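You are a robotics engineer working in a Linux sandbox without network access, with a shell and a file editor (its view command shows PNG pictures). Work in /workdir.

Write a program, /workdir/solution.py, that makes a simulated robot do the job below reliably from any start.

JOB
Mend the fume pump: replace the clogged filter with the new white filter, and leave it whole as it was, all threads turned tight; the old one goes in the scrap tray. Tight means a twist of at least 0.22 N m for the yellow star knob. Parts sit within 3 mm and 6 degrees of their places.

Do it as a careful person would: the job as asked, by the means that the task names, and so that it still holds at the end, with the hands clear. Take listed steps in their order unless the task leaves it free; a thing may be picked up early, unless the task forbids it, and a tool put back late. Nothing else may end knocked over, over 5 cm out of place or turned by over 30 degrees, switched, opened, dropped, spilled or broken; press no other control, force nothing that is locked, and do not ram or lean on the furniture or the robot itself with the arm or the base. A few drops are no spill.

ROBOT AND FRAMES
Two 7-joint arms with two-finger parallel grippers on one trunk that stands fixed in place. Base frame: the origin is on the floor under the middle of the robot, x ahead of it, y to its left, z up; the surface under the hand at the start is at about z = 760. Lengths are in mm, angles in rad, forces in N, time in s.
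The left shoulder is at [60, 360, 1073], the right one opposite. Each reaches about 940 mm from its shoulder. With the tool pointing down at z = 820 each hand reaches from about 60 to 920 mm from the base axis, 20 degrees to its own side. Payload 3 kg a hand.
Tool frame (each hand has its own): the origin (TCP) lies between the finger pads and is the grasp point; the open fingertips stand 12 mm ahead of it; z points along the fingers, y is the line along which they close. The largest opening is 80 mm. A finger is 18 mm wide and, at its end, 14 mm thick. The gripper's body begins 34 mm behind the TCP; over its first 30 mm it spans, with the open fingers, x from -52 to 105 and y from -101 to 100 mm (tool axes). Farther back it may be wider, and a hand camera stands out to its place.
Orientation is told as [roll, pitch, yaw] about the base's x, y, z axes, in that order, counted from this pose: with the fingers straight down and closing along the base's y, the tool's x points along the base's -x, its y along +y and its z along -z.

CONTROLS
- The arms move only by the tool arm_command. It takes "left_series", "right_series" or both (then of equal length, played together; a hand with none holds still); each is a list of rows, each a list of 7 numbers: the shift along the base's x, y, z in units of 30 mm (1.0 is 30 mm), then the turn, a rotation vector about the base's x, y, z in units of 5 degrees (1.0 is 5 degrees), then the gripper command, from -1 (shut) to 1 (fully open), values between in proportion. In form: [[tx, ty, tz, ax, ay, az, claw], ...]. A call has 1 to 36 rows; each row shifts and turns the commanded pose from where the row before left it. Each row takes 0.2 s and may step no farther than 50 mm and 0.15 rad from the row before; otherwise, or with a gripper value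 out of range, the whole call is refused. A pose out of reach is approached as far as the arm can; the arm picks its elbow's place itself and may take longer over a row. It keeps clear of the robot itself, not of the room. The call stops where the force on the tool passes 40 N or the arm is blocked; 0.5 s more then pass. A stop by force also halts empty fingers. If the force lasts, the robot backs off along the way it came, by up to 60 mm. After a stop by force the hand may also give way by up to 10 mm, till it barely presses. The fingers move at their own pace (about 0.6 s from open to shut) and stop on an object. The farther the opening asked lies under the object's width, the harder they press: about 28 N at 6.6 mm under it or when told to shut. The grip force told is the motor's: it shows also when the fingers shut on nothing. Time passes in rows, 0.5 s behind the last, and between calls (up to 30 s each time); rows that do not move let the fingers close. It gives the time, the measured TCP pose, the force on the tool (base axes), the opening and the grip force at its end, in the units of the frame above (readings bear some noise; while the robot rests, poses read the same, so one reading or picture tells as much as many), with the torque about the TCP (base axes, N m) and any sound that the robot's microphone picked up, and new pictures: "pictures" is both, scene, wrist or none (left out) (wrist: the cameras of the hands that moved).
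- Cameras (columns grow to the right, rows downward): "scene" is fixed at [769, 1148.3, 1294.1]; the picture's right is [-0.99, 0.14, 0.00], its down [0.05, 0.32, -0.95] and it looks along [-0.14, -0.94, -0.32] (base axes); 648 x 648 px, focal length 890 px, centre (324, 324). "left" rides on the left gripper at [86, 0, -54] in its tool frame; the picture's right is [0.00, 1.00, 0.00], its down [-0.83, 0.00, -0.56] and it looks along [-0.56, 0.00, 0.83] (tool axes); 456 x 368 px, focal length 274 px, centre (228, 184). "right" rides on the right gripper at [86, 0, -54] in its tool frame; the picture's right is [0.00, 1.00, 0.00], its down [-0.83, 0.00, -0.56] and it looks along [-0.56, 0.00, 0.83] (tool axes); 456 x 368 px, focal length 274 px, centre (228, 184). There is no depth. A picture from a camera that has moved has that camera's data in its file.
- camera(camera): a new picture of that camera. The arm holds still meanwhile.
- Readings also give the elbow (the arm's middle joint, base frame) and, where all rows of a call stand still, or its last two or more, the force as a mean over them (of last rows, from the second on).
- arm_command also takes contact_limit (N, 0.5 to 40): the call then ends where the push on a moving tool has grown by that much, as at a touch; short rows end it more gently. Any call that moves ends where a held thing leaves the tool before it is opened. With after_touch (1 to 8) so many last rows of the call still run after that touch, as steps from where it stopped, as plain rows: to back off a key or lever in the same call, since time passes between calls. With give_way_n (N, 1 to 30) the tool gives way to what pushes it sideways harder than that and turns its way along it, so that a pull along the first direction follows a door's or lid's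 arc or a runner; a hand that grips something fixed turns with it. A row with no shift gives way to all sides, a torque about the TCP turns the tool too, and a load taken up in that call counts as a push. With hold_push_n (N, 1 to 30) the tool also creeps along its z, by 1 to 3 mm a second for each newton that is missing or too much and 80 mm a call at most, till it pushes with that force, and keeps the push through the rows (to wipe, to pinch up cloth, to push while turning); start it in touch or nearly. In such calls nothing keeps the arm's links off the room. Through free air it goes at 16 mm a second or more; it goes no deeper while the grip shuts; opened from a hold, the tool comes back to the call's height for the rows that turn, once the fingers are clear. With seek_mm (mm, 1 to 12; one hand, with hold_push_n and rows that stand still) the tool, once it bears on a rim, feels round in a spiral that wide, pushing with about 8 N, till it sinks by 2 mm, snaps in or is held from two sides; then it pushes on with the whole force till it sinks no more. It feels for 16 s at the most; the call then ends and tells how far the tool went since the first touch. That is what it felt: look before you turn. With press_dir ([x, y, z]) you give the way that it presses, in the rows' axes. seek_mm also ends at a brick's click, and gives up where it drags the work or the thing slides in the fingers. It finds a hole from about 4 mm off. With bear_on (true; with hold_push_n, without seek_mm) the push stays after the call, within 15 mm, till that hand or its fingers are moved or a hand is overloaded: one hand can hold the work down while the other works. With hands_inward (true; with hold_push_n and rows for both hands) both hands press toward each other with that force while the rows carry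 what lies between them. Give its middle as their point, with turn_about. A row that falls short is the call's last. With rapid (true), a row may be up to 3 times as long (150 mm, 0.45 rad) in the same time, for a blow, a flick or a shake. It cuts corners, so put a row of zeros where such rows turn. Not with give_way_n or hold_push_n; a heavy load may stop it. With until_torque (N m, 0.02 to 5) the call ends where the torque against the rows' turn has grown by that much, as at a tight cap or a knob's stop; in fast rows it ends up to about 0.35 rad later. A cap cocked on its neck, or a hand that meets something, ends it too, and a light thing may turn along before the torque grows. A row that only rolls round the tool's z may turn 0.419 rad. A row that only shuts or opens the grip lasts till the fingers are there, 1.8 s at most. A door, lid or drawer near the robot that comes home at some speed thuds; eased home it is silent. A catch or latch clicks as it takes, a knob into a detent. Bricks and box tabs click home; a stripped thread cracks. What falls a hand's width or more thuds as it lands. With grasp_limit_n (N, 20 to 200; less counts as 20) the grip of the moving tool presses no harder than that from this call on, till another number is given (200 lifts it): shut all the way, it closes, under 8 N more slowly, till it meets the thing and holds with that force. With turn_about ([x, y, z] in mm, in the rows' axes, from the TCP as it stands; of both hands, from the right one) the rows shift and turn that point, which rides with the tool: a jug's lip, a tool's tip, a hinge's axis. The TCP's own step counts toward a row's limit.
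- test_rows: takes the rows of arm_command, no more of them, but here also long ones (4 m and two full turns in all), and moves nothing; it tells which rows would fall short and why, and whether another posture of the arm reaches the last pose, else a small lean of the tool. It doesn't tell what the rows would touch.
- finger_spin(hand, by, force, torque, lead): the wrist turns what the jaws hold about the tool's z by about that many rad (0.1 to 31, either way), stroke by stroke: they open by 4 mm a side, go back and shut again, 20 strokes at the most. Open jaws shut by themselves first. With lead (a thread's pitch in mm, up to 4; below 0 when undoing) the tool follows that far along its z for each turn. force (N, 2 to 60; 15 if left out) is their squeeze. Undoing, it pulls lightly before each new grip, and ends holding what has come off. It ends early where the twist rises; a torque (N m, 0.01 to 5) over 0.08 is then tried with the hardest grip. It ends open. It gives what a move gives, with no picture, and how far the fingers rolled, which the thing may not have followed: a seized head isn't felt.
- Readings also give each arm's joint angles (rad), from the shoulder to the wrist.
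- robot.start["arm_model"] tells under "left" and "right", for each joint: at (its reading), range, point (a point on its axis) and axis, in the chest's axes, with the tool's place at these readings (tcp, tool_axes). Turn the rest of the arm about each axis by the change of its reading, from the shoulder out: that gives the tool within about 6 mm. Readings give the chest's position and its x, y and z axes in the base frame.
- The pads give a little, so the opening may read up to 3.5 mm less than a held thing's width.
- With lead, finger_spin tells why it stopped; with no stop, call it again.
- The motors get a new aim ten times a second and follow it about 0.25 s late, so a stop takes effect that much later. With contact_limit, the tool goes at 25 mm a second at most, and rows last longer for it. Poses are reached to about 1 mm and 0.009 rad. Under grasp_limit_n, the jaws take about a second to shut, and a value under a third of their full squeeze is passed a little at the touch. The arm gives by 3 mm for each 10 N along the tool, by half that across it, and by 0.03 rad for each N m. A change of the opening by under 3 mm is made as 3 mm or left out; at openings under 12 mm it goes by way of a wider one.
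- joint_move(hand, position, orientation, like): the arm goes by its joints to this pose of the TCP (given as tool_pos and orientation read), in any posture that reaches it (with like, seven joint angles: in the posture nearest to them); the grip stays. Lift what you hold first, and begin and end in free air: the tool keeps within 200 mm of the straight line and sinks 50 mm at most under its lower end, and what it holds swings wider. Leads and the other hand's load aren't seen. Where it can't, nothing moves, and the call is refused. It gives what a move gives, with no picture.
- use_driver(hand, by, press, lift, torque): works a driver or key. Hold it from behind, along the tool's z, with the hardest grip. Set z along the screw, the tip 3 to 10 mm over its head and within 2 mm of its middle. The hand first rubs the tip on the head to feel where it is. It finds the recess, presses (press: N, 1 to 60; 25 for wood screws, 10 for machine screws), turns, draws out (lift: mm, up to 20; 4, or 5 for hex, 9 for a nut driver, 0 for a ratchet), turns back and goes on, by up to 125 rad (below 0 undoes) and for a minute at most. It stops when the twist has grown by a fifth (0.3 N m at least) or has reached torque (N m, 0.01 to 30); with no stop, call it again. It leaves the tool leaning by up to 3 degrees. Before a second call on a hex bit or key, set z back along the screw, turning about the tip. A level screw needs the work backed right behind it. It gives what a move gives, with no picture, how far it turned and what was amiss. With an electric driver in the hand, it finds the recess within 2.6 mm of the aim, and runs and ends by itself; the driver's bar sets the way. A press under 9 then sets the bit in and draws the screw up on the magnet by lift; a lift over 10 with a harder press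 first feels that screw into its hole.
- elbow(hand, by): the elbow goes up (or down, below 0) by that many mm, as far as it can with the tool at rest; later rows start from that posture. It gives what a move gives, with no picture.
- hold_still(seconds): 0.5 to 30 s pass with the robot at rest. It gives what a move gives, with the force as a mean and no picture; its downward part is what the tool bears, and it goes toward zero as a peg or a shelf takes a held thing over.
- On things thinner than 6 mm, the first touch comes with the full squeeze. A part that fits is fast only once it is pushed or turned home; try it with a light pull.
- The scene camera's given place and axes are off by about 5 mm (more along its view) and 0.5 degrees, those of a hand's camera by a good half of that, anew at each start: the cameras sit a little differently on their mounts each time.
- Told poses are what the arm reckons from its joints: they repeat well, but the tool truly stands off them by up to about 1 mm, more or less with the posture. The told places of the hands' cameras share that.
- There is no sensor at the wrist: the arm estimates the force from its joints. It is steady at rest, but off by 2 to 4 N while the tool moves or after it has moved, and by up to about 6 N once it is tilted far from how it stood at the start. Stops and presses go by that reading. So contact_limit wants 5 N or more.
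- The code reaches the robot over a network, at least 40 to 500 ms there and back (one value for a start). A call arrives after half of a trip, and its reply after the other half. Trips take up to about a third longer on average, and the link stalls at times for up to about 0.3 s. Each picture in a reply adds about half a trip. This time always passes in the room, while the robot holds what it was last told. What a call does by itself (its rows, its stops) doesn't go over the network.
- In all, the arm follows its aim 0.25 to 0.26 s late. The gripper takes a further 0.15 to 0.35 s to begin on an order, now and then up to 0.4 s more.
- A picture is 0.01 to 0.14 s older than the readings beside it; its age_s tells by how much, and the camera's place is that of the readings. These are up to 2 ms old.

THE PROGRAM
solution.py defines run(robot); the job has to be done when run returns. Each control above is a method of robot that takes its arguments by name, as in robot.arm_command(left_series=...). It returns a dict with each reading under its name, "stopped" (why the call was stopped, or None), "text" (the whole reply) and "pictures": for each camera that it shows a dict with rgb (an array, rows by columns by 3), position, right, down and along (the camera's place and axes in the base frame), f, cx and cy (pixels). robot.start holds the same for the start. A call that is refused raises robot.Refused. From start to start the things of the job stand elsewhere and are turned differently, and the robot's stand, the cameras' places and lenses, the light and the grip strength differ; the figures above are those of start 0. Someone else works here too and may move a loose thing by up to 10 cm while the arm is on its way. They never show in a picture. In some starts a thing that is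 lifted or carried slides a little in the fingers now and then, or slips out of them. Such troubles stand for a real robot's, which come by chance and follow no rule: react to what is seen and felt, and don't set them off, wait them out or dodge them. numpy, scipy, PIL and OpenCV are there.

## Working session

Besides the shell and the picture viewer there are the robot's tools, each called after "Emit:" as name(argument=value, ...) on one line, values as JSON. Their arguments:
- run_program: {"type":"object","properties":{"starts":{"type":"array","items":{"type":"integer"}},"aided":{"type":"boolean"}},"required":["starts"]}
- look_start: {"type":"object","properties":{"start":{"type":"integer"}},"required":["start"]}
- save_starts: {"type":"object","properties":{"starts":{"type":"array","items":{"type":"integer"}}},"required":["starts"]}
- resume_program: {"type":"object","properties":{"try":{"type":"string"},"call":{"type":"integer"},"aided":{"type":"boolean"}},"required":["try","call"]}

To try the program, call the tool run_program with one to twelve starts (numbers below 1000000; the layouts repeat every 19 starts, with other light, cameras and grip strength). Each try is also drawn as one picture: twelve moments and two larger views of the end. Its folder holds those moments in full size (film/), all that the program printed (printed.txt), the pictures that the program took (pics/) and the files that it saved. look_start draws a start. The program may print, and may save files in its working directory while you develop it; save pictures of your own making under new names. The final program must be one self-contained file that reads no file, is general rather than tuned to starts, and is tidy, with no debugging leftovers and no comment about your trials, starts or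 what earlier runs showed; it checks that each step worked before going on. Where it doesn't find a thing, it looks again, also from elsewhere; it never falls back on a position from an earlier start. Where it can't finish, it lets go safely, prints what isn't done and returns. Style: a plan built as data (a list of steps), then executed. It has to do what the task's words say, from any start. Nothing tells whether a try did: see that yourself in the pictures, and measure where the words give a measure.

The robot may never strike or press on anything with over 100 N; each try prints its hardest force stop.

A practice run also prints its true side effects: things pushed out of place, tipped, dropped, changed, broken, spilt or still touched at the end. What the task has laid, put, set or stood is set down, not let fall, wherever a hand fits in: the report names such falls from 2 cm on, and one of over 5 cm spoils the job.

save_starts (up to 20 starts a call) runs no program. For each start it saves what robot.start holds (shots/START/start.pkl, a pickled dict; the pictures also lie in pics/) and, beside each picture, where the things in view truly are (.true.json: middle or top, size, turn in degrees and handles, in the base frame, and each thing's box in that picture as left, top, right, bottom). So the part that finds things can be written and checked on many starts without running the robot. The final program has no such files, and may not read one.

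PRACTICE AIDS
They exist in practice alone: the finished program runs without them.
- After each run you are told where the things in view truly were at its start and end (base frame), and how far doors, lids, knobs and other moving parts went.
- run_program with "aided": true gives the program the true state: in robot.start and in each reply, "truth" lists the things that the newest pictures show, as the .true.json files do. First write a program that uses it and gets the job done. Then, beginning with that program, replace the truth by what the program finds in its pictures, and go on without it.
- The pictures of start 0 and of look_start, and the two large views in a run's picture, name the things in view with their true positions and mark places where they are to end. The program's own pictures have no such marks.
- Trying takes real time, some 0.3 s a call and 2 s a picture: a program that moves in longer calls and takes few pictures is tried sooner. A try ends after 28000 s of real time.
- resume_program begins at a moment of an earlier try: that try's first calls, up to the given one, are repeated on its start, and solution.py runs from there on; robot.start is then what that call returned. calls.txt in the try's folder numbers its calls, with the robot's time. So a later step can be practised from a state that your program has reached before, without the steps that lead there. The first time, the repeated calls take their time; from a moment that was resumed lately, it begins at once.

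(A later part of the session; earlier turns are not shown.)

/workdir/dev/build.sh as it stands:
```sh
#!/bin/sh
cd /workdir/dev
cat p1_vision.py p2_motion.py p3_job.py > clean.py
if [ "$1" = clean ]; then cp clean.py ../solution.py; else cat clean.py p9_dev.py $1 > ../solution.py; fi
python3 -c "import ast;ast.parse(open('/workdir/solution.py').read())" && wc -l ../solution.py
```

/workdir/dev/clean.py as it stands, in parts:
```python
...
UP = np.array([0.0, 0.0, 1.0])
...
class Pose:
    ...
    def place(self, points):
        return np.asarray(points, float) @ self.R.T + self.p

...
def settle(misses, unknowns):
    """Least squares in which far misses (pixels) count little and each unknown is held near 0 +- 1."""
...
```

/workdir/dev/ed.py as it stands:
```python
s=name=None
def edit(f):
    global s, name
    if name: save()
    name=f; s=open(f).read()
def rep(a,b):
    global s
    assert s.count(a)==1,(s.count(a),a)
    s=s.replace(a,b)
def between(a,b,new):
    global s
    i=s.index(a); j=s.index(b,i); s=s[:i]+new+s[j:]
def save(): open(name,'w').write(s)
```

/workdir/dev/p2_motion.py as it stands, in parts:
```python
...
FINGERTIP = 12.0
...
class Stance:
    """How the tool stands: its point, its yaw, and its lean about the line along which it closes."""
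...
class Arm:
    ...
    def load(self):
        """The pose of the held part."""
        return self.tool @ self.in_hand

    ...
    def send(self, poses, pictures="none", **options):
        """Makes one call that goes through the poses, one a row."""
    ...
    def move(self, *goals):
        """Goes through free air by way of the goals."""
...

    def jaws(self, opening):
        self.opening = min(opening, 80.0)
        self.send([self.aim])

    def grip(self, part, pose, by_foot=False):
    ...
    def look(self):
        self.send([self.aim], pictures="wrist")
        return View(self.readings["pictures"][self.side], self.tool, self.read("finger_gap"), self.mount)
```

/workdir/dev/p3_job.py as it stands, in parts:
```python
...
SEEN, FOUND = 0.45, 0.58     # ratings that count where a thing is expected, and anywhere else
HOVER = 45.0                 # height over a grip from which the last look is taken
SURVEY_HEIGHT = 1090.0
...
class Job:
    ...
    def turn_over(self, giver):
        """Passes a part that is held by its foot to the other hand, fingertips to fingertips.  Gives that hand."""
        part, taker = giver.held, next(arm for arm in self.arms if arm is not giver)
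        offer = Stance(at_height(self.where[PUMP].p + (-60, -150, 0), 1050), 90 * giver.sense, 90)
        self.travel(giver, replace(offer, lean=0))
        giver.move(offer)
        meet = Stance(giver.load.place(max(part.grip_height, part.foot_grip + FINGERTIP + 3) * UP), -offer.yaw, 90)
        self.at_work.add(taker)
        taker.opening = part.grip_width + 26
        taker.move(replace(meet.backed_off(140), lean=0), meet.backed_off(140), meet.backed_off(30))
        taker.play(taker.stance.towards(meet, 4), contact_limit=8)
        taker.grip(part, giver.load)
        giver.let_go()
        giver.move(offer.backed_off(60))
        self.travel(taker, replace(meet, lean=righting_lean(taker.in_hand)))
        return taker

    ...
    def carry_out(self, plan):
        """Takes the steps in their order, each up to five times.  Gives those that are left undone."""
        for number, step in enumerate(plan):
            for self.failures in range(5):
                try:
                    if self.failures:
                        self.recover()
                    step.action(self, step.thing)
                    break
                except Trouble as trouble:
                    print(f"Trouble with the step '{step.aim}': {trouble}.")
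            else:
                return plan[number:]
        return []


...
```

```bash
cd /workdir/dev; cat lg.sh; ./lg.sh 022_start224 184 275 230
```

```text
#!/bin/sh
# usage: lg.sh run from to
awk -v a=$2 -v b=$3 '{t=substr($1,2)+0; if (t>=a && t<=b) print}' /workdir/runs/$1/log.txt | sed "s/{'contact_limit': \([0-9.]*\)}/cl\1/; s/the force on the tool changed by as much as was asked.*/TOUCH/; s/stopped in row \([0-9]*\) ([a-z]* hand): /row\1 /; s/the torque grew by the amount asked.*/TORQUE/; s/yellow star //; s/  */ /g; s/, /,/g" | cut -c1-${4:-170}
[189.6 #81] r 9 [429.9,-479.8,1088.7] [-0.2 -0.2 -0.2] F [1.7,-0.6,-1.1] T 0.05 gap 80.0 J [-0.3 -0.5 0. 0. ] e[-0.1 0.2 -1.3] 
[195.5 #82] l 27 [691.4,-22.7,984.5] [ -0.1 15. 164.1] F [0.3,1.4,-1.4] T -0.03 gap 80.0 J [ 0.4 0.6 0.2 -0.3] e[-0.5 -1.9 -0.5] 
[196.3 #83] pic 14 left [691.5,-22.3,984.4] gap 80.0
[196.3 #83] seek_near fume pump [733.9 -81.8 835.5] head 0 tilt 0.0 r=0.61 (0.1s) TRUE [735.0,-43.0,836.0] yaw -90.0 tilt 0
[196.3 #83] seek_near clear cover [733.8 -80.9 860.2] head 0 tilt 0.0 r=0.77 (0.1s) TRUE [735.0,-80.0,861.0] yaw -90.0 tilt 0
[201.3 #84] l 21 [704.4,-5.6,1009.6] [ -0.2 -6.1 -45.2] F [1.6,-2.7,-1.7] T -0.05 gap 80.0 J [ 0.7 0.6 -0.2 0.2] e[-0. -0. -0.4] 
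[202.0 #85] pic 15 left [704.5,-5.6,1009.6] gap 80.0
[202.0 #85] seek_near fume pump [736.6 -80. 835.5] head 0 tilt 0.0 r=0.72 (0.0s) TRUE [735.0,-43.0,836.0] yaw -90.0 tilt 0
[202.0 #85] seek_near clear cover [735.7 -78.3 860.2] head -7 tilt 0.0 r=0.71 (0.1s) TRUE [735.0,-80.0,861.0] yaw -90.0 tilt 0
[205.0 #86] l 11 [714.1,-39.2,974.4] [-0.1 -6. 30.1] F [0.0,-0.5,-1.1] T 0.08 gap 80.0 J [ 0.8 0.8 -0.4 0.2] e[-0.5 0.5 -0.6] 
[205.7 #87] pic 16 left [714.0,-39.4,974.5] gap 80.0
[205.7 #87] seek_near fume pump [735.4 -79.4 835.5] head 1 tilt 0.0 r=0.59 (0.1s) TRUE [735.0,-43.0,836.0] yaw -90.0 tilt 0
[205.7 #87] seek_near clear cover [733.7 -78.7 860.2] head 10 tilt 0.0 r=0.69 (0.1s) TRUE [735.0,-80.0,861.0] yaw -90.0 tilt 0
[205.7 #87] CAL [0.14,0.63,-3.08,0.12,-0.41,0.4] [734.5 -80.4 760. ] -0.2 ['f','c','f','c','f','c'] TRUE [735.0,-80.0,877.0] yaw -90.0 tilt 0
[208.2 #88] l 7 [654.0,148.3,1089.4] [ 0.2 -0.1 -19.9] F [0.3,-1.6,-1.7] T 0.08 gap 80.0 J [ 0.7 0.3 -0.4 0.1] e[-0.4 0.2 -0.6] 
[209.0 #89] pic 17 left [654.2,148.8,1089.6] gap 80.0
[212.3 #90] l 11 [429.6,478.7,1089.6] [-0.3 -0.3 0. ] F [0.5,-1.7,-2.3] T 0.0 gap 80.0 J [ 0.4 -0.6 -0.6 -0.4] e[-0.4 -1.3 -0.4] 
[215.9 #91] r 15 [768.2,-544.9,832.6] [-0.1 15.3 32.1] F [0.2,0.6,1.0] T -0.09 gap 42.9 J [-0.2 1. 0. -0.2] e[ 0.5 -0.2 1.9] 
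[216.6 #92] pic 18 right [768.1,-544.8,831.7] gap 42.9
[216.6 #92] seek_near knob [ 768.1 -545.2 771. ] head -28 tilt 179.1 r=0.86 (0.3s) TRUE [769.0,-545.0,771.0] yaw 92.0 tilt 180
[217.8 #93] r 1 [768.6,-544.7,815.7] [-0.1 15.2 32.6] F [0.7,-1.0,0.2] T -0.01 gap 42.9 J [-0.2 1. 0. -0.2] e[0.3 0.4 0. ] 
[220.0 #94] r 8 cl8 [768.7,-544.7,785.4] [ 0. 15.3 32.7] F [-0.1,1.6,1.2] T 0.07 gap 42.9 J [-0.2 1.1 0. -0.2] 
[222.0 #95] r 1 [768.7,-544.7,785.4] [ 0. 15.3 32.6] F [-0.1,1.4,1.1] T 0.08 gap 16.5 J [-0.2 1.1 0. -0.2] e[ 0.1 0.1 -0.1] 
[225.8 #96] r 16 [674.5,-231.1,1049.8] [ 0.1 -0.3 90.1] F [2.0,-0.1,-0.9] T -0.07 gap 16.5 J [-0.1 0.3 0.4 -0.1] e[ 0. -0.7 -0.2] 
[228.9 #97] r 12 [674.6,-232.1,1049.7] [-168.5 -89.6 -101.5] F [-0.3,0.6,0.0] T -0.03 gap 16.5 J [-0.7 0.6 0.6 1.2] e[ 0.1 -1.7 -0.3] 
[235.9 #98] l 32 [674.4,-176.2,1055.9] [162.6 -90. 107.4] F [2.9,-1.6,-0.2] T -0.37 gap 58.0 J [0.3 0.7 0.3 1.8] e[-0.2 -0.1 -0.1] 
[238.0 #99] l 8 cl8 [674.8,-206.3,1055.2] [154. -90. 116.1] F [3.7,-0.6,-0.5] T -0.16 gap 58.0 J [0.4 0.8 0.3 1.8] 
[243.6 #100] l 1 [674.8,-206.5,1055.3] [149. -90. 121.2] F [4.1,-1.0,-0.6] T -0.24 gap 44.6 J [0.4 0.8 0.3 1.8] e[ 0.1 -0.3 -0.3] 
[243.6 #100] PRINT Trouble with the step 'set the knob aside': the fingers did not get hold of the knob.
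[244.9 #101] l 1 [674.8,-206.5,1055.3] [146.4 -90. 123.8] F [3.8,-0.8,-0.6] T -0.2 gap 79.6 J [0.4 0.8 0.3 1.8] e[ 0.1 -0.2 -0.1] 
[245.7 #102] l 1 [674.9,-206.5,1055.3] [144.9 -90. 125.3] F [4.0,-0.9,-0.6] T -0.22 gap 79.6 J [0.4 0.8 0.3 1.8] e[ 0.1 -0.1 -0.1] 
[245.7 #102] STEP set the knob aside
[250.1 #103] l 19 [429.1,479.5,1090.0] [0. 0. 0.1] F [0.3,-0.6,-0.8] T 0.05 gap 79.6 J [-0.6 -0.5 0.2 0.1] e[-0.9 -0.5 0. ] 
[253.4 #104] r 13 [675.3,-229.9,1050.4] [-0.1 0. 89.8] F [0.2,-0.1,-2.3] T -0.08 gap 16.3 J [-0.1 0.3 0.4 -0.1] e[0.8 0.5 0.4] 
[256.6 #105] r 13 [674.5,-229.8,1050.6] [-53.6 -89.8 143.7] F [-0.5,0.1,-1.0] T -0.06 gap 16.3 J [-0.7 0.6 0.6 1.3] e[0. 0.6 0.6] 
[264.3 #106] l 32 [674.7,-172.4,1056.3] [-21. -89.7 -68.9] F [2.4,-4.3,-0.2] T -0.2 gap 57.8 J [-0.3 1.5 1.5 0.2] e[ 0.3 1.3 -0.3] 
[267.2 #107] l 8 cl8 [674.0,-204.1,1056.0] [ 96.6 -89.8 173.5] F [4.5,-2.1,-0.7] T -0.38 gap 57.8 J [-0.2 1.5 1.5 0.2] 
[269.0 #108] l 1 [674.1,-203.6,1056.3] [ 97. -89.7 173.1] F [6.4,-2.4,-1.9] T -0.33 gap 30.8 J [-0.2 1.5 1.5 0.2] e[-0.1 0.3 -0. ] 
[270.2 #109] r 1 [674.7,-230.5,1050.6] [-25. -89.8 115.2] F [-0.6,-0.6,0.2] T -0.04 gap 32.5 J [-0.7 0.6 0.6 1.2] e[ 0.2 -0.4 0.3] 
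[271.1 #110] r 2 [673.9,-289.8,1050.1] [-21.4 -89.7 111.6] F [-0.2,0.7,-0.8] T -0.08 gap 32.5 J [-0.7 0.6 0.6 1.2] e[-0.6 0.6 0.1] 
```

```bash
cd /workdir/runs; grep -H "slipped" 01[0-9]_*/printed.txt 02[01]_*/printed.txt | cut -c1-170; ls | cut -c1-3 | uniq -c | tr '\n' ' '
```

```text
014_start109/printed.txt:[278] Trouble with the step 'fit the new filter': the white filter has slipped out of the fingers.
014_start110/printed.txt:[280] Trouble with the step 'fit the new filter': the white filter has slipped out of the fingers.
014_start113/printed.txt:[203] Trouble with the step 'set the clamp disc aside': the clamp disc has slipped out of the fingers.
014_start115/printed.txt:[264] Trouble with the step 'fit the new filter': the white filter has slipped out of the fingers.
014_start123/printed.txt:[306] Trouble with the step 'set the cover aside': the clear cover has slipped out of the fingers.
015_start1/printed.txt:[192] Trouble with the step 'drop': the clear cover has slipped out of the fingers.
016_start0/printed.txt:[161] Trouble with the step 'set the knob aside': the yellow star knob has slipped out of the fingers.
016_start10/printed.txt:[287] Trouble with the step 'put the clogged filter in the scrap tray': the clogged filter has slipped out of the fingers.
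016_start14/printed.txt:[160] Trouble with the step 'set the knob aside': the yellow star knob has slipped out of the fingers.
016_start3/printed.txt:[186] Trouble with the step 'set the knob aside': the yellow star knob has slipped out of the fingers.
016_start3/printed.txt:[305] Trouble with the step 'set the cover aside': the clear cover has slipped out of the fingers.
016_start3/printed.txt:[638] Trouble with the step 'fit the new filter': the white filter has slipped out of the fingers.
017_start0/printed.txt:[216] Trouble with the step 'set the clamp disc aside': the clamp disc has slipped out of the fingers.
017_start0/printed.txt:[305] Trouble with the step 'put the clogged filter in the scrap tray': the clogged filter has slipped out of the fingers.
017_start0/printed.txt:[413] Trouble with the step 'fit the new filter': the white filter has slipped out of the fingers.
017_start0/printed.txt:[444] Trouble with the step 'fit the new filter': the yellow star knob has slipped out of the fingers.
017_start0/printed.txt:[583] Trouble with the step 'put the cover back': the clear cover has slipped out of the fingers.
017_start1/printed.txt:[201] Trouble with the step 'set the cover aside': the clear cover has slipped out of the fingers.
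017_start1/printed.txt:[258] Trouble with the step 'set the cover aside': the clear cover has slipped out of the fingers.
017_start1/printed.txt:[355] Trouble with the step 'set the clamp disc aside': the clamp disc has slipped out of the fingers.
017_start1/printed.txt:[442] Trouble with the step 'put the clogged filter in the scrap tray': the clogged filter has slipped out of the fingers.
017_start10/printed.txt:[170] Trouble with the step 'set the knob aside': the yellow star knob has slipped out of the fingers.
017_start10/printed.txt:[281] Trouble with the step 'set the cover aside': the clear cover has slipped out of the fingers.
017_start11/printed.txt:[270] Trouble with the step 'put the clogged filter in the scrap tray': the clogged filter has slipped out of the fingers.
017_start11/printed.txt:[363] Trouble with the step 'fit the new filter': the white filter has slipped out of the fingers.
017_start11/printed.txt:[452] Trouble with the step 'put the clamp disc back': the clamp disc has slipped out of the fingers.
017_start11/printed.txt:[624] Trouble with the step 'put the cover back': the clear cover has slipped out of the fingers.
017_start14/printed.txt:[214] Trouble with the step 'set the clamp disc aside': the clamp disc has slipped out of the fingers.
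017_start14/printed.txt:[280] Trouble with the step 'set the clamp disc aside': the clamp disc has slipped out of the fingers.
017_start14/printed.txt:[371] Trouble with the step 'put the clogged filter in the scrap tray': the clogged filter has slipped out of the fingers.
017_start14/printed.txt:[483] Trouble with the step 'fit the new filter': the white filter has slipped out of the fingers.
017_start14/printed.txt:[615] Trouble with the step 'fit the new filter': the white filter has slipped out of the fingers.
017_start14/printed.txt:[728] Trouble with the step 'put the cover back': the clear cover has slipped out of the fingers.
017_start14/printed.txt:[809] Trouble with the step 'put the cover back': the clear cover has slipped out of the fingers.
017_start14/printed.txt:[900] Trouble with the step 'screw the knob on tight': the yellow star knob has slipped out of the fingers.
017_start3/printed.txt:[306] Trouble with the step 'put the clogged filter in the scrap tray': the clogged filter has slipped out of the fingers.
017_start3/printed.txt:[419] Trouble with the step 'fit the new filter': the white filter has slipped out of the fingers.
017_start3/printed.txt:[520] Trouble with the step 'put the clamp disc back': the clamp disc has slipped out of the fingers.
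017_start3/printed.txt:[764] Trouble with the step 'put the cover back': the clear cover has slipped out of the fingers.
017_start3/printed.txt:[908] Trouble with the step 'screw the knob on tight': the yellow star knob has slipped out of the fingers.
020_start202/printed.txt:[263] Trouble with the step 'put the clogged filter in the scrap tray': the clogged filter has slipped out of the fingers.
020_start202/printed.txt:[394] Trouble with the step 'fit the new filter': the white filter has slipped out of the fingers.
020_start202/printed.txt:[429] Trouble with the step 'fit the new filter': the white filter has slipped out of the fingers.
020_start202/printed.txt:[471] Trouble with the step 'fit the new filter': the white filter has slipped out of the fingers.
020_start204/printed.txt:[219] Trouble with the step 'set the clamp disc aside': the clamp disc has slipped out of the fingers.
020_start207/printed.txt:[382] Trouble with the step 'put the cover back': the clear cover has slipped out of the fingers.
020_start210/printed.txt:[286] Trouble with the step 'put the clogged filter in the scrap tray': the clogged filter has slipped out of the fingers.
      1 002       1 003       1 004       6 005       1 006       6 007       2 008       4 009       4 010       4 011      10 012       1 013      12 014       6 015       4 016       6 017       1 018       1 019      12 020       8 021       6 022 
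```

```bash
cd /workdir/dev; python3 - <<'E'
import ed
from ed import *
edit('p3_job.py')
rep('''        giver.move(offer)
        meet = Stance(giver.load.place(max(part.grip_height, part.foot_grip + FINGERTIP + 3) * UP), -offer.yaw, 90)
''','''        giver.move(offer)
        giver.settle()
        meet = Stance(giver.load.place(max(part.grip_height, part.foot_grip + FINGERTIP + 4) * UP), -offer.yaw, 90)
''')
rep('''"""Takes the steps in their order, each up to five times.  Gives those that are left undone."""''','''"""Takes the steps in their order, each in several tries if need be.  Gives those that are left undone."""''')
rep("for self.failures in range(5):","for self.failures in range(TRIES):")
rep('''HOVER = 45.0 ''','''TRIES = 7                    # for each step
HOVER = 45.0 ''')
edit('p2_motion.py')
rep('''    def jaws(self, opening):
        self.opening = min(opening, 80.0)
        self.send([self.aim])
''','''    def settle(self, pictures="none"):
        self.send([self.aim], pictures)

    def jaws(self, opening):
        self.opening = min(opening, 80.0)
        self.settle()
''')
rep('''        self.send([self.aim], pictures="wrist")
''','''        self.settle(pictures="wrist")
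''')
save()
E
./build.sh; OMP_NUM_THREADS=1 timeout 500 python3 mock.py 0 | tail -2
```

```text
1519 ../solution.py
The pump is mended.
0 [735.  20.] t=540 calls=252 pics=40 tq=0.56 fir(-54,-176)y18l30 dir(-90,-295)y8l0 cor(-55,-455)y-7l0 knr(10,-295)y7l0
```

Emit:
run_program(starts=[300,301,302,303,304,305,306,307,308,309,310,311])

```text
start 300: the program ran to its end; ended at 539 s after 265 calls; force stops 0; side effects: none; picture: runs/023_start300/film.png
truly, at the start (base frame, mm): white filter middle [694.0, -210.0, 782.0], turned 64.0 degrees; clamp disc middle [735.0, -80.0, 877.0], turned -90.0 degrees; clear cover middle [735.0, -80.0, 861.0], turned -90.0 degrees; yellow star knob middle [735.0, -80.0, 912.0], turned -90.0 degrees; clogged filter middle [735.0, -80.0, 848.0], turned -90.0 degrees; scrap tray top [765.0, 165.0, 762.0], turned -90.0 degrees; scrap tray middle [765.0, 165.0, 770.0], turned -90.0 degrees; fume pump middle [735.0, -43.0, 836.0], turned -90.0 degrees
truly, at the end (base frame, mm): white filter middle [734.0, -80.0, 848.0], turned 66.0 degrees; clear cover middle [734.0, -80.0, 860.0], turned -97.0 degrees; clogged filter middle [764.0, 165.0, 784.0], turned -72.0 degrees; scrap tray top [765.0, 165.0, 762.0], turned -90.0 degrees
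truly, parts that move: cell tester button slides from 0 (shut) to 7 (open) mm: -0 at the start, -0 to -0 on the way, -0 at the end; parts scale tare button slides from 0 (shut) to 2 (open) mm: -0 at the start, -0 to -0 on the way, -0 at the end; reflow plate dial turns from 0 (shut) to 120 (open) degrees: 0 at the start, 0 to 0 on the way, 0 at the end; cell tester contact slides from 0 (shut) to 7 (open) mm: -0 at the start, -0 to -0 on the way, -0 at the end
[539] The pump is mended.

start 301: the program ran to its end; ended at 581 s after 255 calls; force stops 1, the hardest at 40 N; side effects: none; picture: runs/023_start301/film.png
truly, at the start (base frame, mm): white filter middle [658.0, -195.0, 782.0], turned 65.0 degrees; clamp disc middle [635.0, -30.0, 877.0], turned -90.0 degrees; clear cover middle [635.0, -30.0, 861.0], turned -90.0 degrees; yellow star knob middle [635.0, -30.0, 912.0], turned -90.0 degrees; clogged filter middle [635.0, -30.0, 848.0], turned -90.0 degrees; scrap tray top [665.0, 215.0, 762.0], turned -90.0 degrees; scrap tray middle [665.0, 215.0, 770.0], turned -90.0 degrees; fume pump middle [635.0, 7.0, 836.0], turned -90.0 degrees; hex key middle [765.0, -190.0, 762.0], turned -85.0 degrees; marker pen middle [765.0, -350.0, 769.0], turned -94.0 degrees; pasted lamp board middle [830.0, -330.0, 762.0], turned -98.0 degrees; cross screwdriver middle [775.0, 210.0, 772.0], turned -87.0 degrees
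truly, at the end (base frame, mm): white filter middle [634.0, -31.0, 848.0], turned 47.0 degrees; clamp disc middle [635.0, -31.0, 877.0], turned -83.0 degrees; clear cover middle [635.0, -31.0, 860.0], turned -92.0 degrees; yellow star knob middle [634.0, -31.0, 912.0], turned 78.0 degrees; clogged filter middle [663.0, 215.0, 784.0], turned -69.0 degrees; scrap tray top [665.0, 215.0, 762.0], turned -90.0 degrees
truly, parts that move: cell tester button slides from 0 (shut) to 7 (open) mm: -0 at the start, -0 to -0 on the way, -0 at the end; parts scale tare button slides from 0 (shut) to 2 (open) mm: -0 at the start, -0 to -0 on the way, -0 at the end; reflow plate dial turns from 0 (shut) to 120 (open) degrees: 0 at the start, 0 to 0 on the way, 0 at the end; cell tester contact slides from 0 (shut) to 7 (open) mm: -0 at the start, -0 to -0 on the way, -0 at the end
[581] The pump is mended.

start 302: the program ran to its end; ended at 514 s after 247 calls; force stops 0; side effects: none; picture: runs/023_start302/film.png
truly, at the start (base frame, mm): white filter middle [732.0, -111.0, 782.0], turned -152.0 degrees; clamp disc middle [685.0, 20.0, 877.0], turned -90.0 degrees; clear cover middle [685.0, 20.0, 861.0], turned -90.0 degrees; yellow star knob middle [685.0, 20.0, 912.0], turned -90.0 degrees; clogged filter middle [685.0, 20.0, 848.0], turned -90.0 degrees; scrap tray top [715.0, 265.0, 762.0], turned -90.0 degrees; hex key middle [815.0, -140.0, 762.0], turned -85.0 degrees; marker pen middle [815.0, -300.0, 769.0], turned -94.0 degrees; scrap tray middle [715.0, 265.0, 770.0], turned -90.0 degrees; fume pump middle [685.0, 57.0, 836.0], turned -90.0 degrees; magnifying glass middle [1030.0, -60.0, 1129.0], turned -90.0 degrees; pasted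 lamp board middle [880.0, -280.0, 762.0], turned -98.0 degrees
truly, at the end (base frame, mm): white filter middle [685.0, 20.0, 848.0], turned -153.0 degrees; clamp disc middle [685.0, 19.0, 877.0], turned -38.0 degrees; clear cover middle [685.0, 19.0, 860.0], turned -92.0 degrees; yellow star knob middle [685.0, 19.0, 912.0], turned -48.0 degrees; clogged filter middle [716.0, 265.0, 784.0], turned -70.0 degrees; scrap tray top [716.0, 265.0, 762.0], turned -90.0 degrees
truly, parts that move: cell tester button slides from 0 (shut) to 7 (open) mm: -0 at the start, -0 to -0 on the way, -0 at the end; parts scale tare button slides from 0 (shut) to 2 (open) mm: -0 at the start, -0 to -0 on the way, -0 at the end; reflow plate dial turns from 0 (shut) to 120 (open) degrees: 0 at the start, 0 to 0 on the way, 0 at the end; cell tester contact slides from 0 (shut) to 7 (open) mm: -0 at the start, -0 to -0 on the way, -0 at the end
[514] The pump is mended.

start 303: the program ran to its end; ended at 559 s after 262 calls; force stops 0; side effects: none; picture: runs/023_start303/film.png
truly, at the start (base frame, mm): white filter middle [657.0, -217.0, 782.0], turned 6.0 degrees; clamp disc middle [735.0, 20.0, 877.0], turned -90.0 degrees; clear cover middle [735.0, 20.0, 861.0], turned -90.0 degrees; yellow star knob middle [735.0, 20.0, 912.0], turned -90.0 degrees; clogged filter middle [735.0, 20.0, 848.0], turned -90.0 degrees; scrap tray top [765.0, 265.0, 762.0], turned -90.0 degrees; fume pump middle [735.0, 57.0, 836.0], turned -90.0 degrees; hex key middle [865.0, -140.0, 762.0], turned -85.0 degrees; scrap tray middle [765.0, 265.0, 770.0], turned -90.0 degrees; marker pen middle [865.0, -300.0, 769.0], turned -94.0 degrees
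truly, at the end (base frame, mm): white filter middle [733.0, 18.0, 848.0], turned 19.0 degrees; clamp disc middle [734.0, 18.0, 877.0], turned -85.0 degrees; clear cover middle [734.0, 18.0, 860.0], turned -94.0 degrees; yellow star knob middle [733.0, 18.0, 912.0], turned 11.0 degrees; clogged filter middle [764.0, 265.0, 784.0], turned -71.0 degrees; scrap tray top [766.0, 265.0, 762.0], turned -90.0 degrees
truly, parts that move: cell tester button slides from 0 (shut) to 7 (open) mm: -0 at the start, -0 to -0 on the way, -0 at the end; parts scale tare button slides from 0 (shut) to 2 (open) mm: -0 at the start, -0 to -0 on the way, -0 at the end; reflow plate dial turns from 0 (shut) to 120 (open) degrees: 0 at the start, 0 to 0 on the way, 0 at the end; cell tester contact slides from 0 (shut) to 7 (open) mm: -0 at the start, -0 to -0 on the way, -0 at the end
[559] The pump is mended.

start 304: the program ran to its end; ended at 565 s after 252 calls; force stops 0; side effects: none; picture: runs/023_start304/film.png
truly, at the start (base frame, mm): white filter middle [681.0, -156.0, 782.0], turned 121.0 degrees; clamp disc middle [735.0, 20.0, 877.0], turned -90.0 degrees; clear cover middle [735.0, 20.0, 861.0], turned -90.0 degrees; yellow star knob middle [735.0, 20.0, 912.0], turned -90.0 degrees; clogged filter middle [735.0, 20.0, 848.0], turned -90.0 degrees; scrap tray top [765.0, 265.0, 762.0], turned -90.0 degrees; fume pump middle [735.0, 57.0, 836.0], turned -90.0 degrees; scrap tray middle [765.0, 265.0, 770.0], turned -90.0 degrees; marker pen middle [865.0, -300.0, 769.0], turned -94.0 degrees
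truly, at the end (base frame, mm): white filter middle [734.0, 19.0, 848.0], turned 127.0 degrees; clamp disc middle [733.0, 19.0, 877.0], turned -88.0 degrees; clear cover middle [733.0, 19.0, 860.0], turned -95.0 degrees; yellow star knob middle [733.0, 19.0, 912.0], turned 11.0 degrees; clogged filter middle [763.0, 266.0, 784.0], turned -80.0 degrees; scrap tray top [765.0, 265.0, 762.0], turned -90.0 degrees
truly, parts that move: cell tester button slides from 0 (shut) to 7 (open) mm: -0 at the start, -0 to -0 on the way, -0 at the end; parts scale tare button slides from 0 (shut) to 2 (open) mm: -0 at the start, -0 to -0 on the way, -0 at the end; reflow plate dial turns from 0 (shut) to 120 (open) degrees: 0 at the start, 0 to 0 on the way, 0 at the end
[564] The pump is mended.

start 305: the program ran to its end; ended at 507 s after 263 calls; force stops 0; side effects: none; picture: runs/023_start305/film.png
truly, at the start (base frame, mm): white filter middle [564.0, -106.0, 782.0], turned 4.0 degrees; clamp disc middle [635.0, 20.0, 877.0], turned -90.0 degrees; clear cover middle [635.0, 20.0, 861.0], turned -90.0 degrees; yellow star knob middle [635.0, 20.0, 912.0], turned -90.0 degrees; clogged filter middle [635.0, 20.0, 848.0], turned -90.0 degrees; scrap tray top [665.0, 265.0, 762.0], turned -90.0 degrees; scrap tray middle [665.0, 265.0, 770.0], turned -90.0 degrees; cross screwdriver middle [775.0, 260.0, 772.0], turned -87.0 degrees; parts scale tare button middle [784.0, 405.0, 779.0], slid to -0.0 (shut 0.0, open 2.0); fume pump middle [635.0, 57.0, 836.0], turned -90.0 degrees; hex key middle [765.0, -140.0, 762.0], turned -85.0 degrees; marker pen middle [765.0, -300.0, 769.0], turned -94.0 degrees; sticky notes middle [990.0, 340.0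, 1125.0], turned -90.0 degrees
truly, at the end (base frame, mm): white filter middle [634.0, 19.0, 848.0], turned 9.0 degrees; clamp disc middle [635.0, 19.0, 877.0], turned -95.0 degrees; clear cover middle [634.0, 20.0, 860.0], turned -92.0 degrees; yellow star knob middle [634.0, 19.0, 912.0], turned 21.0 degrees; clogged filter middle [663.0, 266.0, 784.0], turned -67.0 degrees; scrap tray top [665.0, 265.0, 762.0], turned -90.0 degrees
truly, parts that move: parts scale tare button slides from 0 (shut) to 2 (open) mm: -0 at the start, -0 to -0 on the way, -0 at the end; cell tester button slides from 0 (shut) to 7 (open) mm: -0 at the start, -0 to -0 on the way, -0 at the end; reflow plate dial turns from 0 (shut) to 120 (open) degrees: 0 at the start, 0 to 0 on the way, 0 at the end
[507] The pump is mended.

start 306: the program ran to its end; ended at 584 s after 263 calls; force stops 0; side effects: none; picture: runs/023_start306/film.png
truly, at the start (base frame, mm): white filter middle [783.0, -186.0, 782.0], turned -103.0 degrees; clamp disc middle [735.0, -30.0, 877.0], turned -90.0 degrees; clear cover middle [735.0, -30.0, 861.0], turned -90.0 degrees; yellow star knob middle [735.0, -30.0, 912.0], turned -90.0 degrees; clogged filter middle [735.0, -30.0, 848.0], turned -90.0 degrees; scrap tray top [765.0, 215.0, 762.0], turned -90.0 degrees; scrap tray middle [765.0, 215.0, 770.0], turned -90.0 degrees; fume pump middle [735.0, 7.0, 836.0], turned -90.0 degrees
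truly, at the end (base frame, mm): white filter middle [736.0, -32.0, 848.0], turned -112.0 degrees; clamp disc middle [736.0, -31.0, 877.0], turned -18.0 degrees; clear cover middle [736.0, -31.0, 860.0], turned -88.0 degrees; yellow star knob middle [736.0, -32.0, 912.0], turned 33.0 degrees; clogged filter middle [764.0, 215.0, 784.0], turned -71.0 degrees; scrap tray top [765.0, 215.0, 762.0], turned -90.0 degrees
truly, parts that move: cell tester button slides from 0 (shut) to 7 (open) mm: -0 at the start, -0 to -0 on the way, -0 at the end; parts scale tare button slides from 0 (shut) to 2 (open) mm: -0 at the start, -0 to -0 on the way, -0 at the end; reflow plate dial turns from 0 (shut) to 120 (open) degrees: 0 at the start, 0 to 0 on the way, 0 at the end; cell tester contact slides from 0 (shut) to 7 (open) mm: -0 at the start, -0 to -0 on the way, -0 at the end
[584] The pump is mended.

start 307: the program ran to its end; ended at 549 s after 250 calls; force stops 0; side effects: none; picture: runs/023_start307/film.png
truly, at the start (base frame, mm): white filter middle [489.0, -95.0, 782.0], turned 102.0 degrees; clamp disc middle [585.0, 20.0, 877.0], turned -90.0 degrees; clear cover middle [585.0, 20.0, 861.0], turned -90.0 degrees; yellow star knob middle [585.0, 20.0, 912.0], turned -90.0 degrees; clogged filter middle [585.0, 20.0, 848.0], turned -90.0 degrees; scrap tray top [615.0, 265.0, 762.0], turned -90.0 degrees; scrap tray middle [615.0, 265.0, 770.0], turned -90.0 degrees; cross screwdriver middle [725.0, 260.0, 772.0], turned -87.0 degrees; parts scale tare button middle [734.0, 405.0, 779.0], slid to -0.0 (shut 0.0, open 2.0); pliers middle [792.0, 270.0, 768.0], turned -96.0 degrees; fume pump middle [585.0, 57.0, 836.0], turned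 -90.0 degrees; nut middle [747.0, 131.0, 765.0], turned -90.0 degrees; nut middle [752.0, 116.0, 765.0], turned -70.0 degrees; nut middle [743.0, 103.0, 765.0], turned -50.0 degrees; bolt middle [801.0, 122.0, 768.0], turned -16.0 degrees; nut middle [758.0, 72.0, 765.0], turned -30.0 degrees
truly, at the end (base frame, mm): white filter middle [585.0, 17.0, 848.0], turned 104.0 degrees; clamp disc middle [585.0, 18.0, 877.0], turned -92.0 degrees; clear cover middle [585.0, 18.0, 860.0], turned -93.0 degrees; yellow star knob middle [585.0, 18.0, 912.0], turned -29.0 degrees; clogged filter middle [613.0, 264.0, 784.0], turned -66.0 degrees; scrap tray top [615.0, 265.0, 762.0], turned -90.0 degrees; scrap tray middle [615.0, 265.0, 770.0], turned -90.0 degrees; parts scale tare button middle [734.0, 405.0, 779.0], slid to -0.0 (shut 0.0, open 2.0); aa battery middle [736.0, -516.0, 767.0], turned -104.0 degrees
truly, parts that move: parts scale tare button slides from 0 (shut) to 2 (open) mm: -0 at the start, -0 to -0 on the way, -0 at the end; cell tester button slides from 0 (shut) to 7 (open) mm: -0 at the start, -0 to -0 on the way, -0 at the end; reflow plate dial turns from 0 (shut) to 120 (open) degrees: 0 at the start, 0 to 0 on the way, 0 at the end; cell tester contact slides from 0 (shut) to 7 (open) mm: -0 at the start, -0 to -0 on the way, -0 at the end
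[549] The pump is mended.

start 308: the program ran to its end; ended at 537 s after 264 calls; force stops 0; side effects: none; picture: runs/023_start308/film.png
truly, at the start (base frame, mm): white filter middle [657.0, -131.0, 782.0], turned 168.0 degrees; clamp disc middle [735.0, 20.0, 877.0], turned -90.0 degrees; clear cover middle [735.0, 20.0, 861.0], turned -90.0 degrees; yellow star knob middle [735.0, 20.0, 912.0], turned -90.0 degrees; clogged filter middle [735.0, 20.0, 848.0], turned -90.0 degrees; scrap tray top [765.0, 265.0, 762.0], turned -90.0 degrees; hex key middle [865.0, -140.0, 762.0], turned -85.0 degrees; marker pen middle [865.0, -300.0, 769.0], turned -94.0 degrees; scrap tray middle [765.0, 265.0, 770.0], turned -90.0 degrees; fume pump middle [735.0, 57.0, 836.0], turned -90.0 degrees; magnifying glass middle [1080.0, -60.0, 1129.0], turned -90.0 degrees
truly, at the end (base frame, mm): white filter middle [735.0, 18.0, 848.0], turned 175.0 degrees; clamp disc middle [735.0, 19.0, 877.0], turned -128.0 degrees; clear cover middle [735.0, 18.0, 860.0], turned -92.0 degrees; yellow star knob middle [735.0, 18.0, 912.0], turned 28.0 degrees; clogged filter middle [764.0, 265.0, 784.0], turned -71.0 degrees; scrap tray top [765.0, 265.0, 762.0], turned -90.0 degrees
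truly, parts that move: cell tester button slides from 0 (shut) to 7 (open) mm: -0 at the start, -0 to -0 on the way, -0 at the end; parts scale tare button slides from 0 (shut) to 2 (open) mm: -0 at the start, -0 to -0 on the way, -0 at the end; reflow plate dial turns from 0 (shut) to 120 (open) degrees: 0 at the start, 0 to 0 on the way, 0 at the end; cell tester contact slides from 0 (shut) to 7 (open) mm: -0 at the start, -0 to -0 on the way, -0 at the end
[537] The pump is mended.

start 309: the program ran to its end; ended at 560 s after 255 calls; force stops 1, the hardest at 40 N; side effects: none; picture: runs/023_start309/film.png
truly, at the start (base frame, mm): white filter middle [817.0, -163.0, 782.0], turned -50.0 degrees; clamp disc middle [735.0, 20.0, 877.0], turned -90.0 degrees; clear cover middle [735.0, 20.0, 861.0], turned -90.0 degrees; yellow star knob middle [735.0, 20.0, 912.0], turned -90.0 degrees; clogged filter middle [735.0, 20.0, 848.0], turned -90.0 degrees; scrap tray top [765.0, 265.0, 762.0], turned -90.0 degrees
truly, at the end (base frame, mm): white filter middle [735.0, 19.0, 848.0], turned -37.0 degrees; clamp disc middle [734.0, 19.0, 877.0], turned -74.0 degrees; clear cover middle [735.0, 19.0, 860.0], turned -92.0 degrees; yellow star knob middle [734.0, 19.0, 912.0], turned 7.0 degrees; clogged filter middle [764.0, 266.0, 784.0], turned -71.0 degrees; scrap tray top [765.0, 265.0, 762.0], turned -90.0 degrees
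truly, parts that move: cell tester button slides from 0 (shut) to 7 (open) mm: -0 at the start, -0 to -0 on the way, -0 at the end; parts scale tare button slides from 0 (shut) to 2 (open) mm: -0 at the start, -0 to -0 on the way, -0 at the end; reflow plate dial turns from 0 (shut) to 120 (open) degrees: 0 at the start, 0 to 0 on the way, 0 at the end; cell tester contact slides from 0 (shut) to 7 (open) mm: -0 at the start, -0 to -0 on the way, -0 at the end
[560] The pump is mended.

start 310: the program ran to its end; ended at 541 s after 264 calls; force stops 0; side effects: none; picture: runs/023_start310/film.png
truly, at the start (base frame, mm): white filter middle [729.0, -105.0, 782.0], turned 22.0 degrees; clamp disc middle [735.0, 20.0, 877.0], turned -90.0 degrees; clear cover middle [735.0, 20.0, 861.0], turned -90.0 degrees; yellow star knob middle [735.0, 20.0, 912.0], turned -90.0 degrees; clogged filter middle [735.0, 20.0, 848.0], turned -90.0 degrees; scrap tray top [765.0, 265.0, 762.0], turned -90.0 degrees
truly, at the end (base frame, mm): white filter middle [736.0, 19.0, 848.0], turned 17.0 degrees; clamp disc middle [735.0, 19.0, 877.0], turned -23.0 degrees; clear cover middle [736.0, 19.0, 860.0], turned -91.0 degrees; yellow star knob middle [735.0, 19.0, 912.0], turned 0.0 degrees; clogged filter middle [762.0, 265.0, 784.0], turned -71.0 degrees; scrap tray top [766.0, 265.0, 762.0], turned -90.0 degrees
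truly, parts that move: cell tester button slides from 0 (shut) to 7 (open) mm: -0 at the start, -0 to -0 on the way, -0 at the end; parts scale tare button slides from 0 (shut) to 2 (open) mm: -0 at the start, -0 to -0 on the way, -0 at the end; reflow plate dial turns from 0 (shut) to 120 (open) degrees: 0 at the start, 0 to 0 on the way, 0 at the end; cell tester contact slides from 0 (shut) to 7 (open) mm: -0 at the start, -0 to -0 on the way, -0 at the end
[541] The pump is mended.

start 311: the program ran to its end; ended at 571 s after 256 calls; force stops 0; side effects: none; picture: runs/023_start311/film.png
truly, at the start (base frame, mm): white filter middle [658.0, -250.0, 782.0], turned 43.0 degrees; clamp disc middle [635.0, 20.0, 877.0], turned -90.0 degrees; clear cover middle [635.0, 20.0, 861.0], turned -90.0 degrees; yellow star knob middle [635.0, 20.0, 912.0], turned -90.0 degrees; clogged filter middle [635.0, 20.0, 848.0], turned -90.0 degrees; scrap tray top [665.0, 265.0, 762.0], turned -90.0 degrees; scrap tray middle [665.0, 265.0, 770.0], turned -90.0 degrees; cross screwdriver middle [775.0, 260.0, 772.0], turned -87.0 degrees; fume pump middle [635.0, 57.0, 836.0], turned -90.0 degrees; sticky notes middle [990.0, 340.0, 1125.0], turned -90.0 degrees; nut middle [797.0, 131.0, 765.0], turned -90.0 degrees; pliers middle [842.0, 270.0, 768.0], turned -96.0 degrees; parts scale tare button middle [784.0, 405.0, 779.0], slid to -0.0 (shut 0.0, open 2.0); nut middle [802.0, 116.0, 765.0], turned -70.0 degrees; nut middle [793.0, 103.0, 765.0], turned -50.0 degrees; bolt middle [851.0, 122.0, 768.0], turned -16.0 degrees
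truly, at the end (base frame, mm): white filter middle [635.0, 20.0, 848.0], turned 75.0 degrees; clamp disc middle [635.0, 20.0, 877.0], turned -106.0 degrees; clear cover middle [636.0, 19.0, 860.0], turned -92.0 degrees; yellow star knob middle [635.0, 19.0, 912.0], turned 17.0 degrees; clogged filter middle [663.0, 265.0, 784.0], turned -68.0 degrees; scrap tray top [665.0, 265.0, 762.0], turned -90.0 degrees
truly, parts that move: parts scale tare button slides from 0 (shut) to 2 (open) mm: -0 at the start, -0 to -0 on the way, -0 at the end; cell tester button slides from 0 (shut) to 7 (open) mm: -0 at the start, -0 to -0 on the way, -0 at the end; reflow plate dial turns from 0 (shut) to 120 (open) degrees: 0 at the start, 0 to 0 on the way, 0 at the end; cell tester contact slides from 0 (shut) to 7 (open) mm: -0 at the start, -0 to -0 on the way, -0 at the end
[571] The pump is mended.
```

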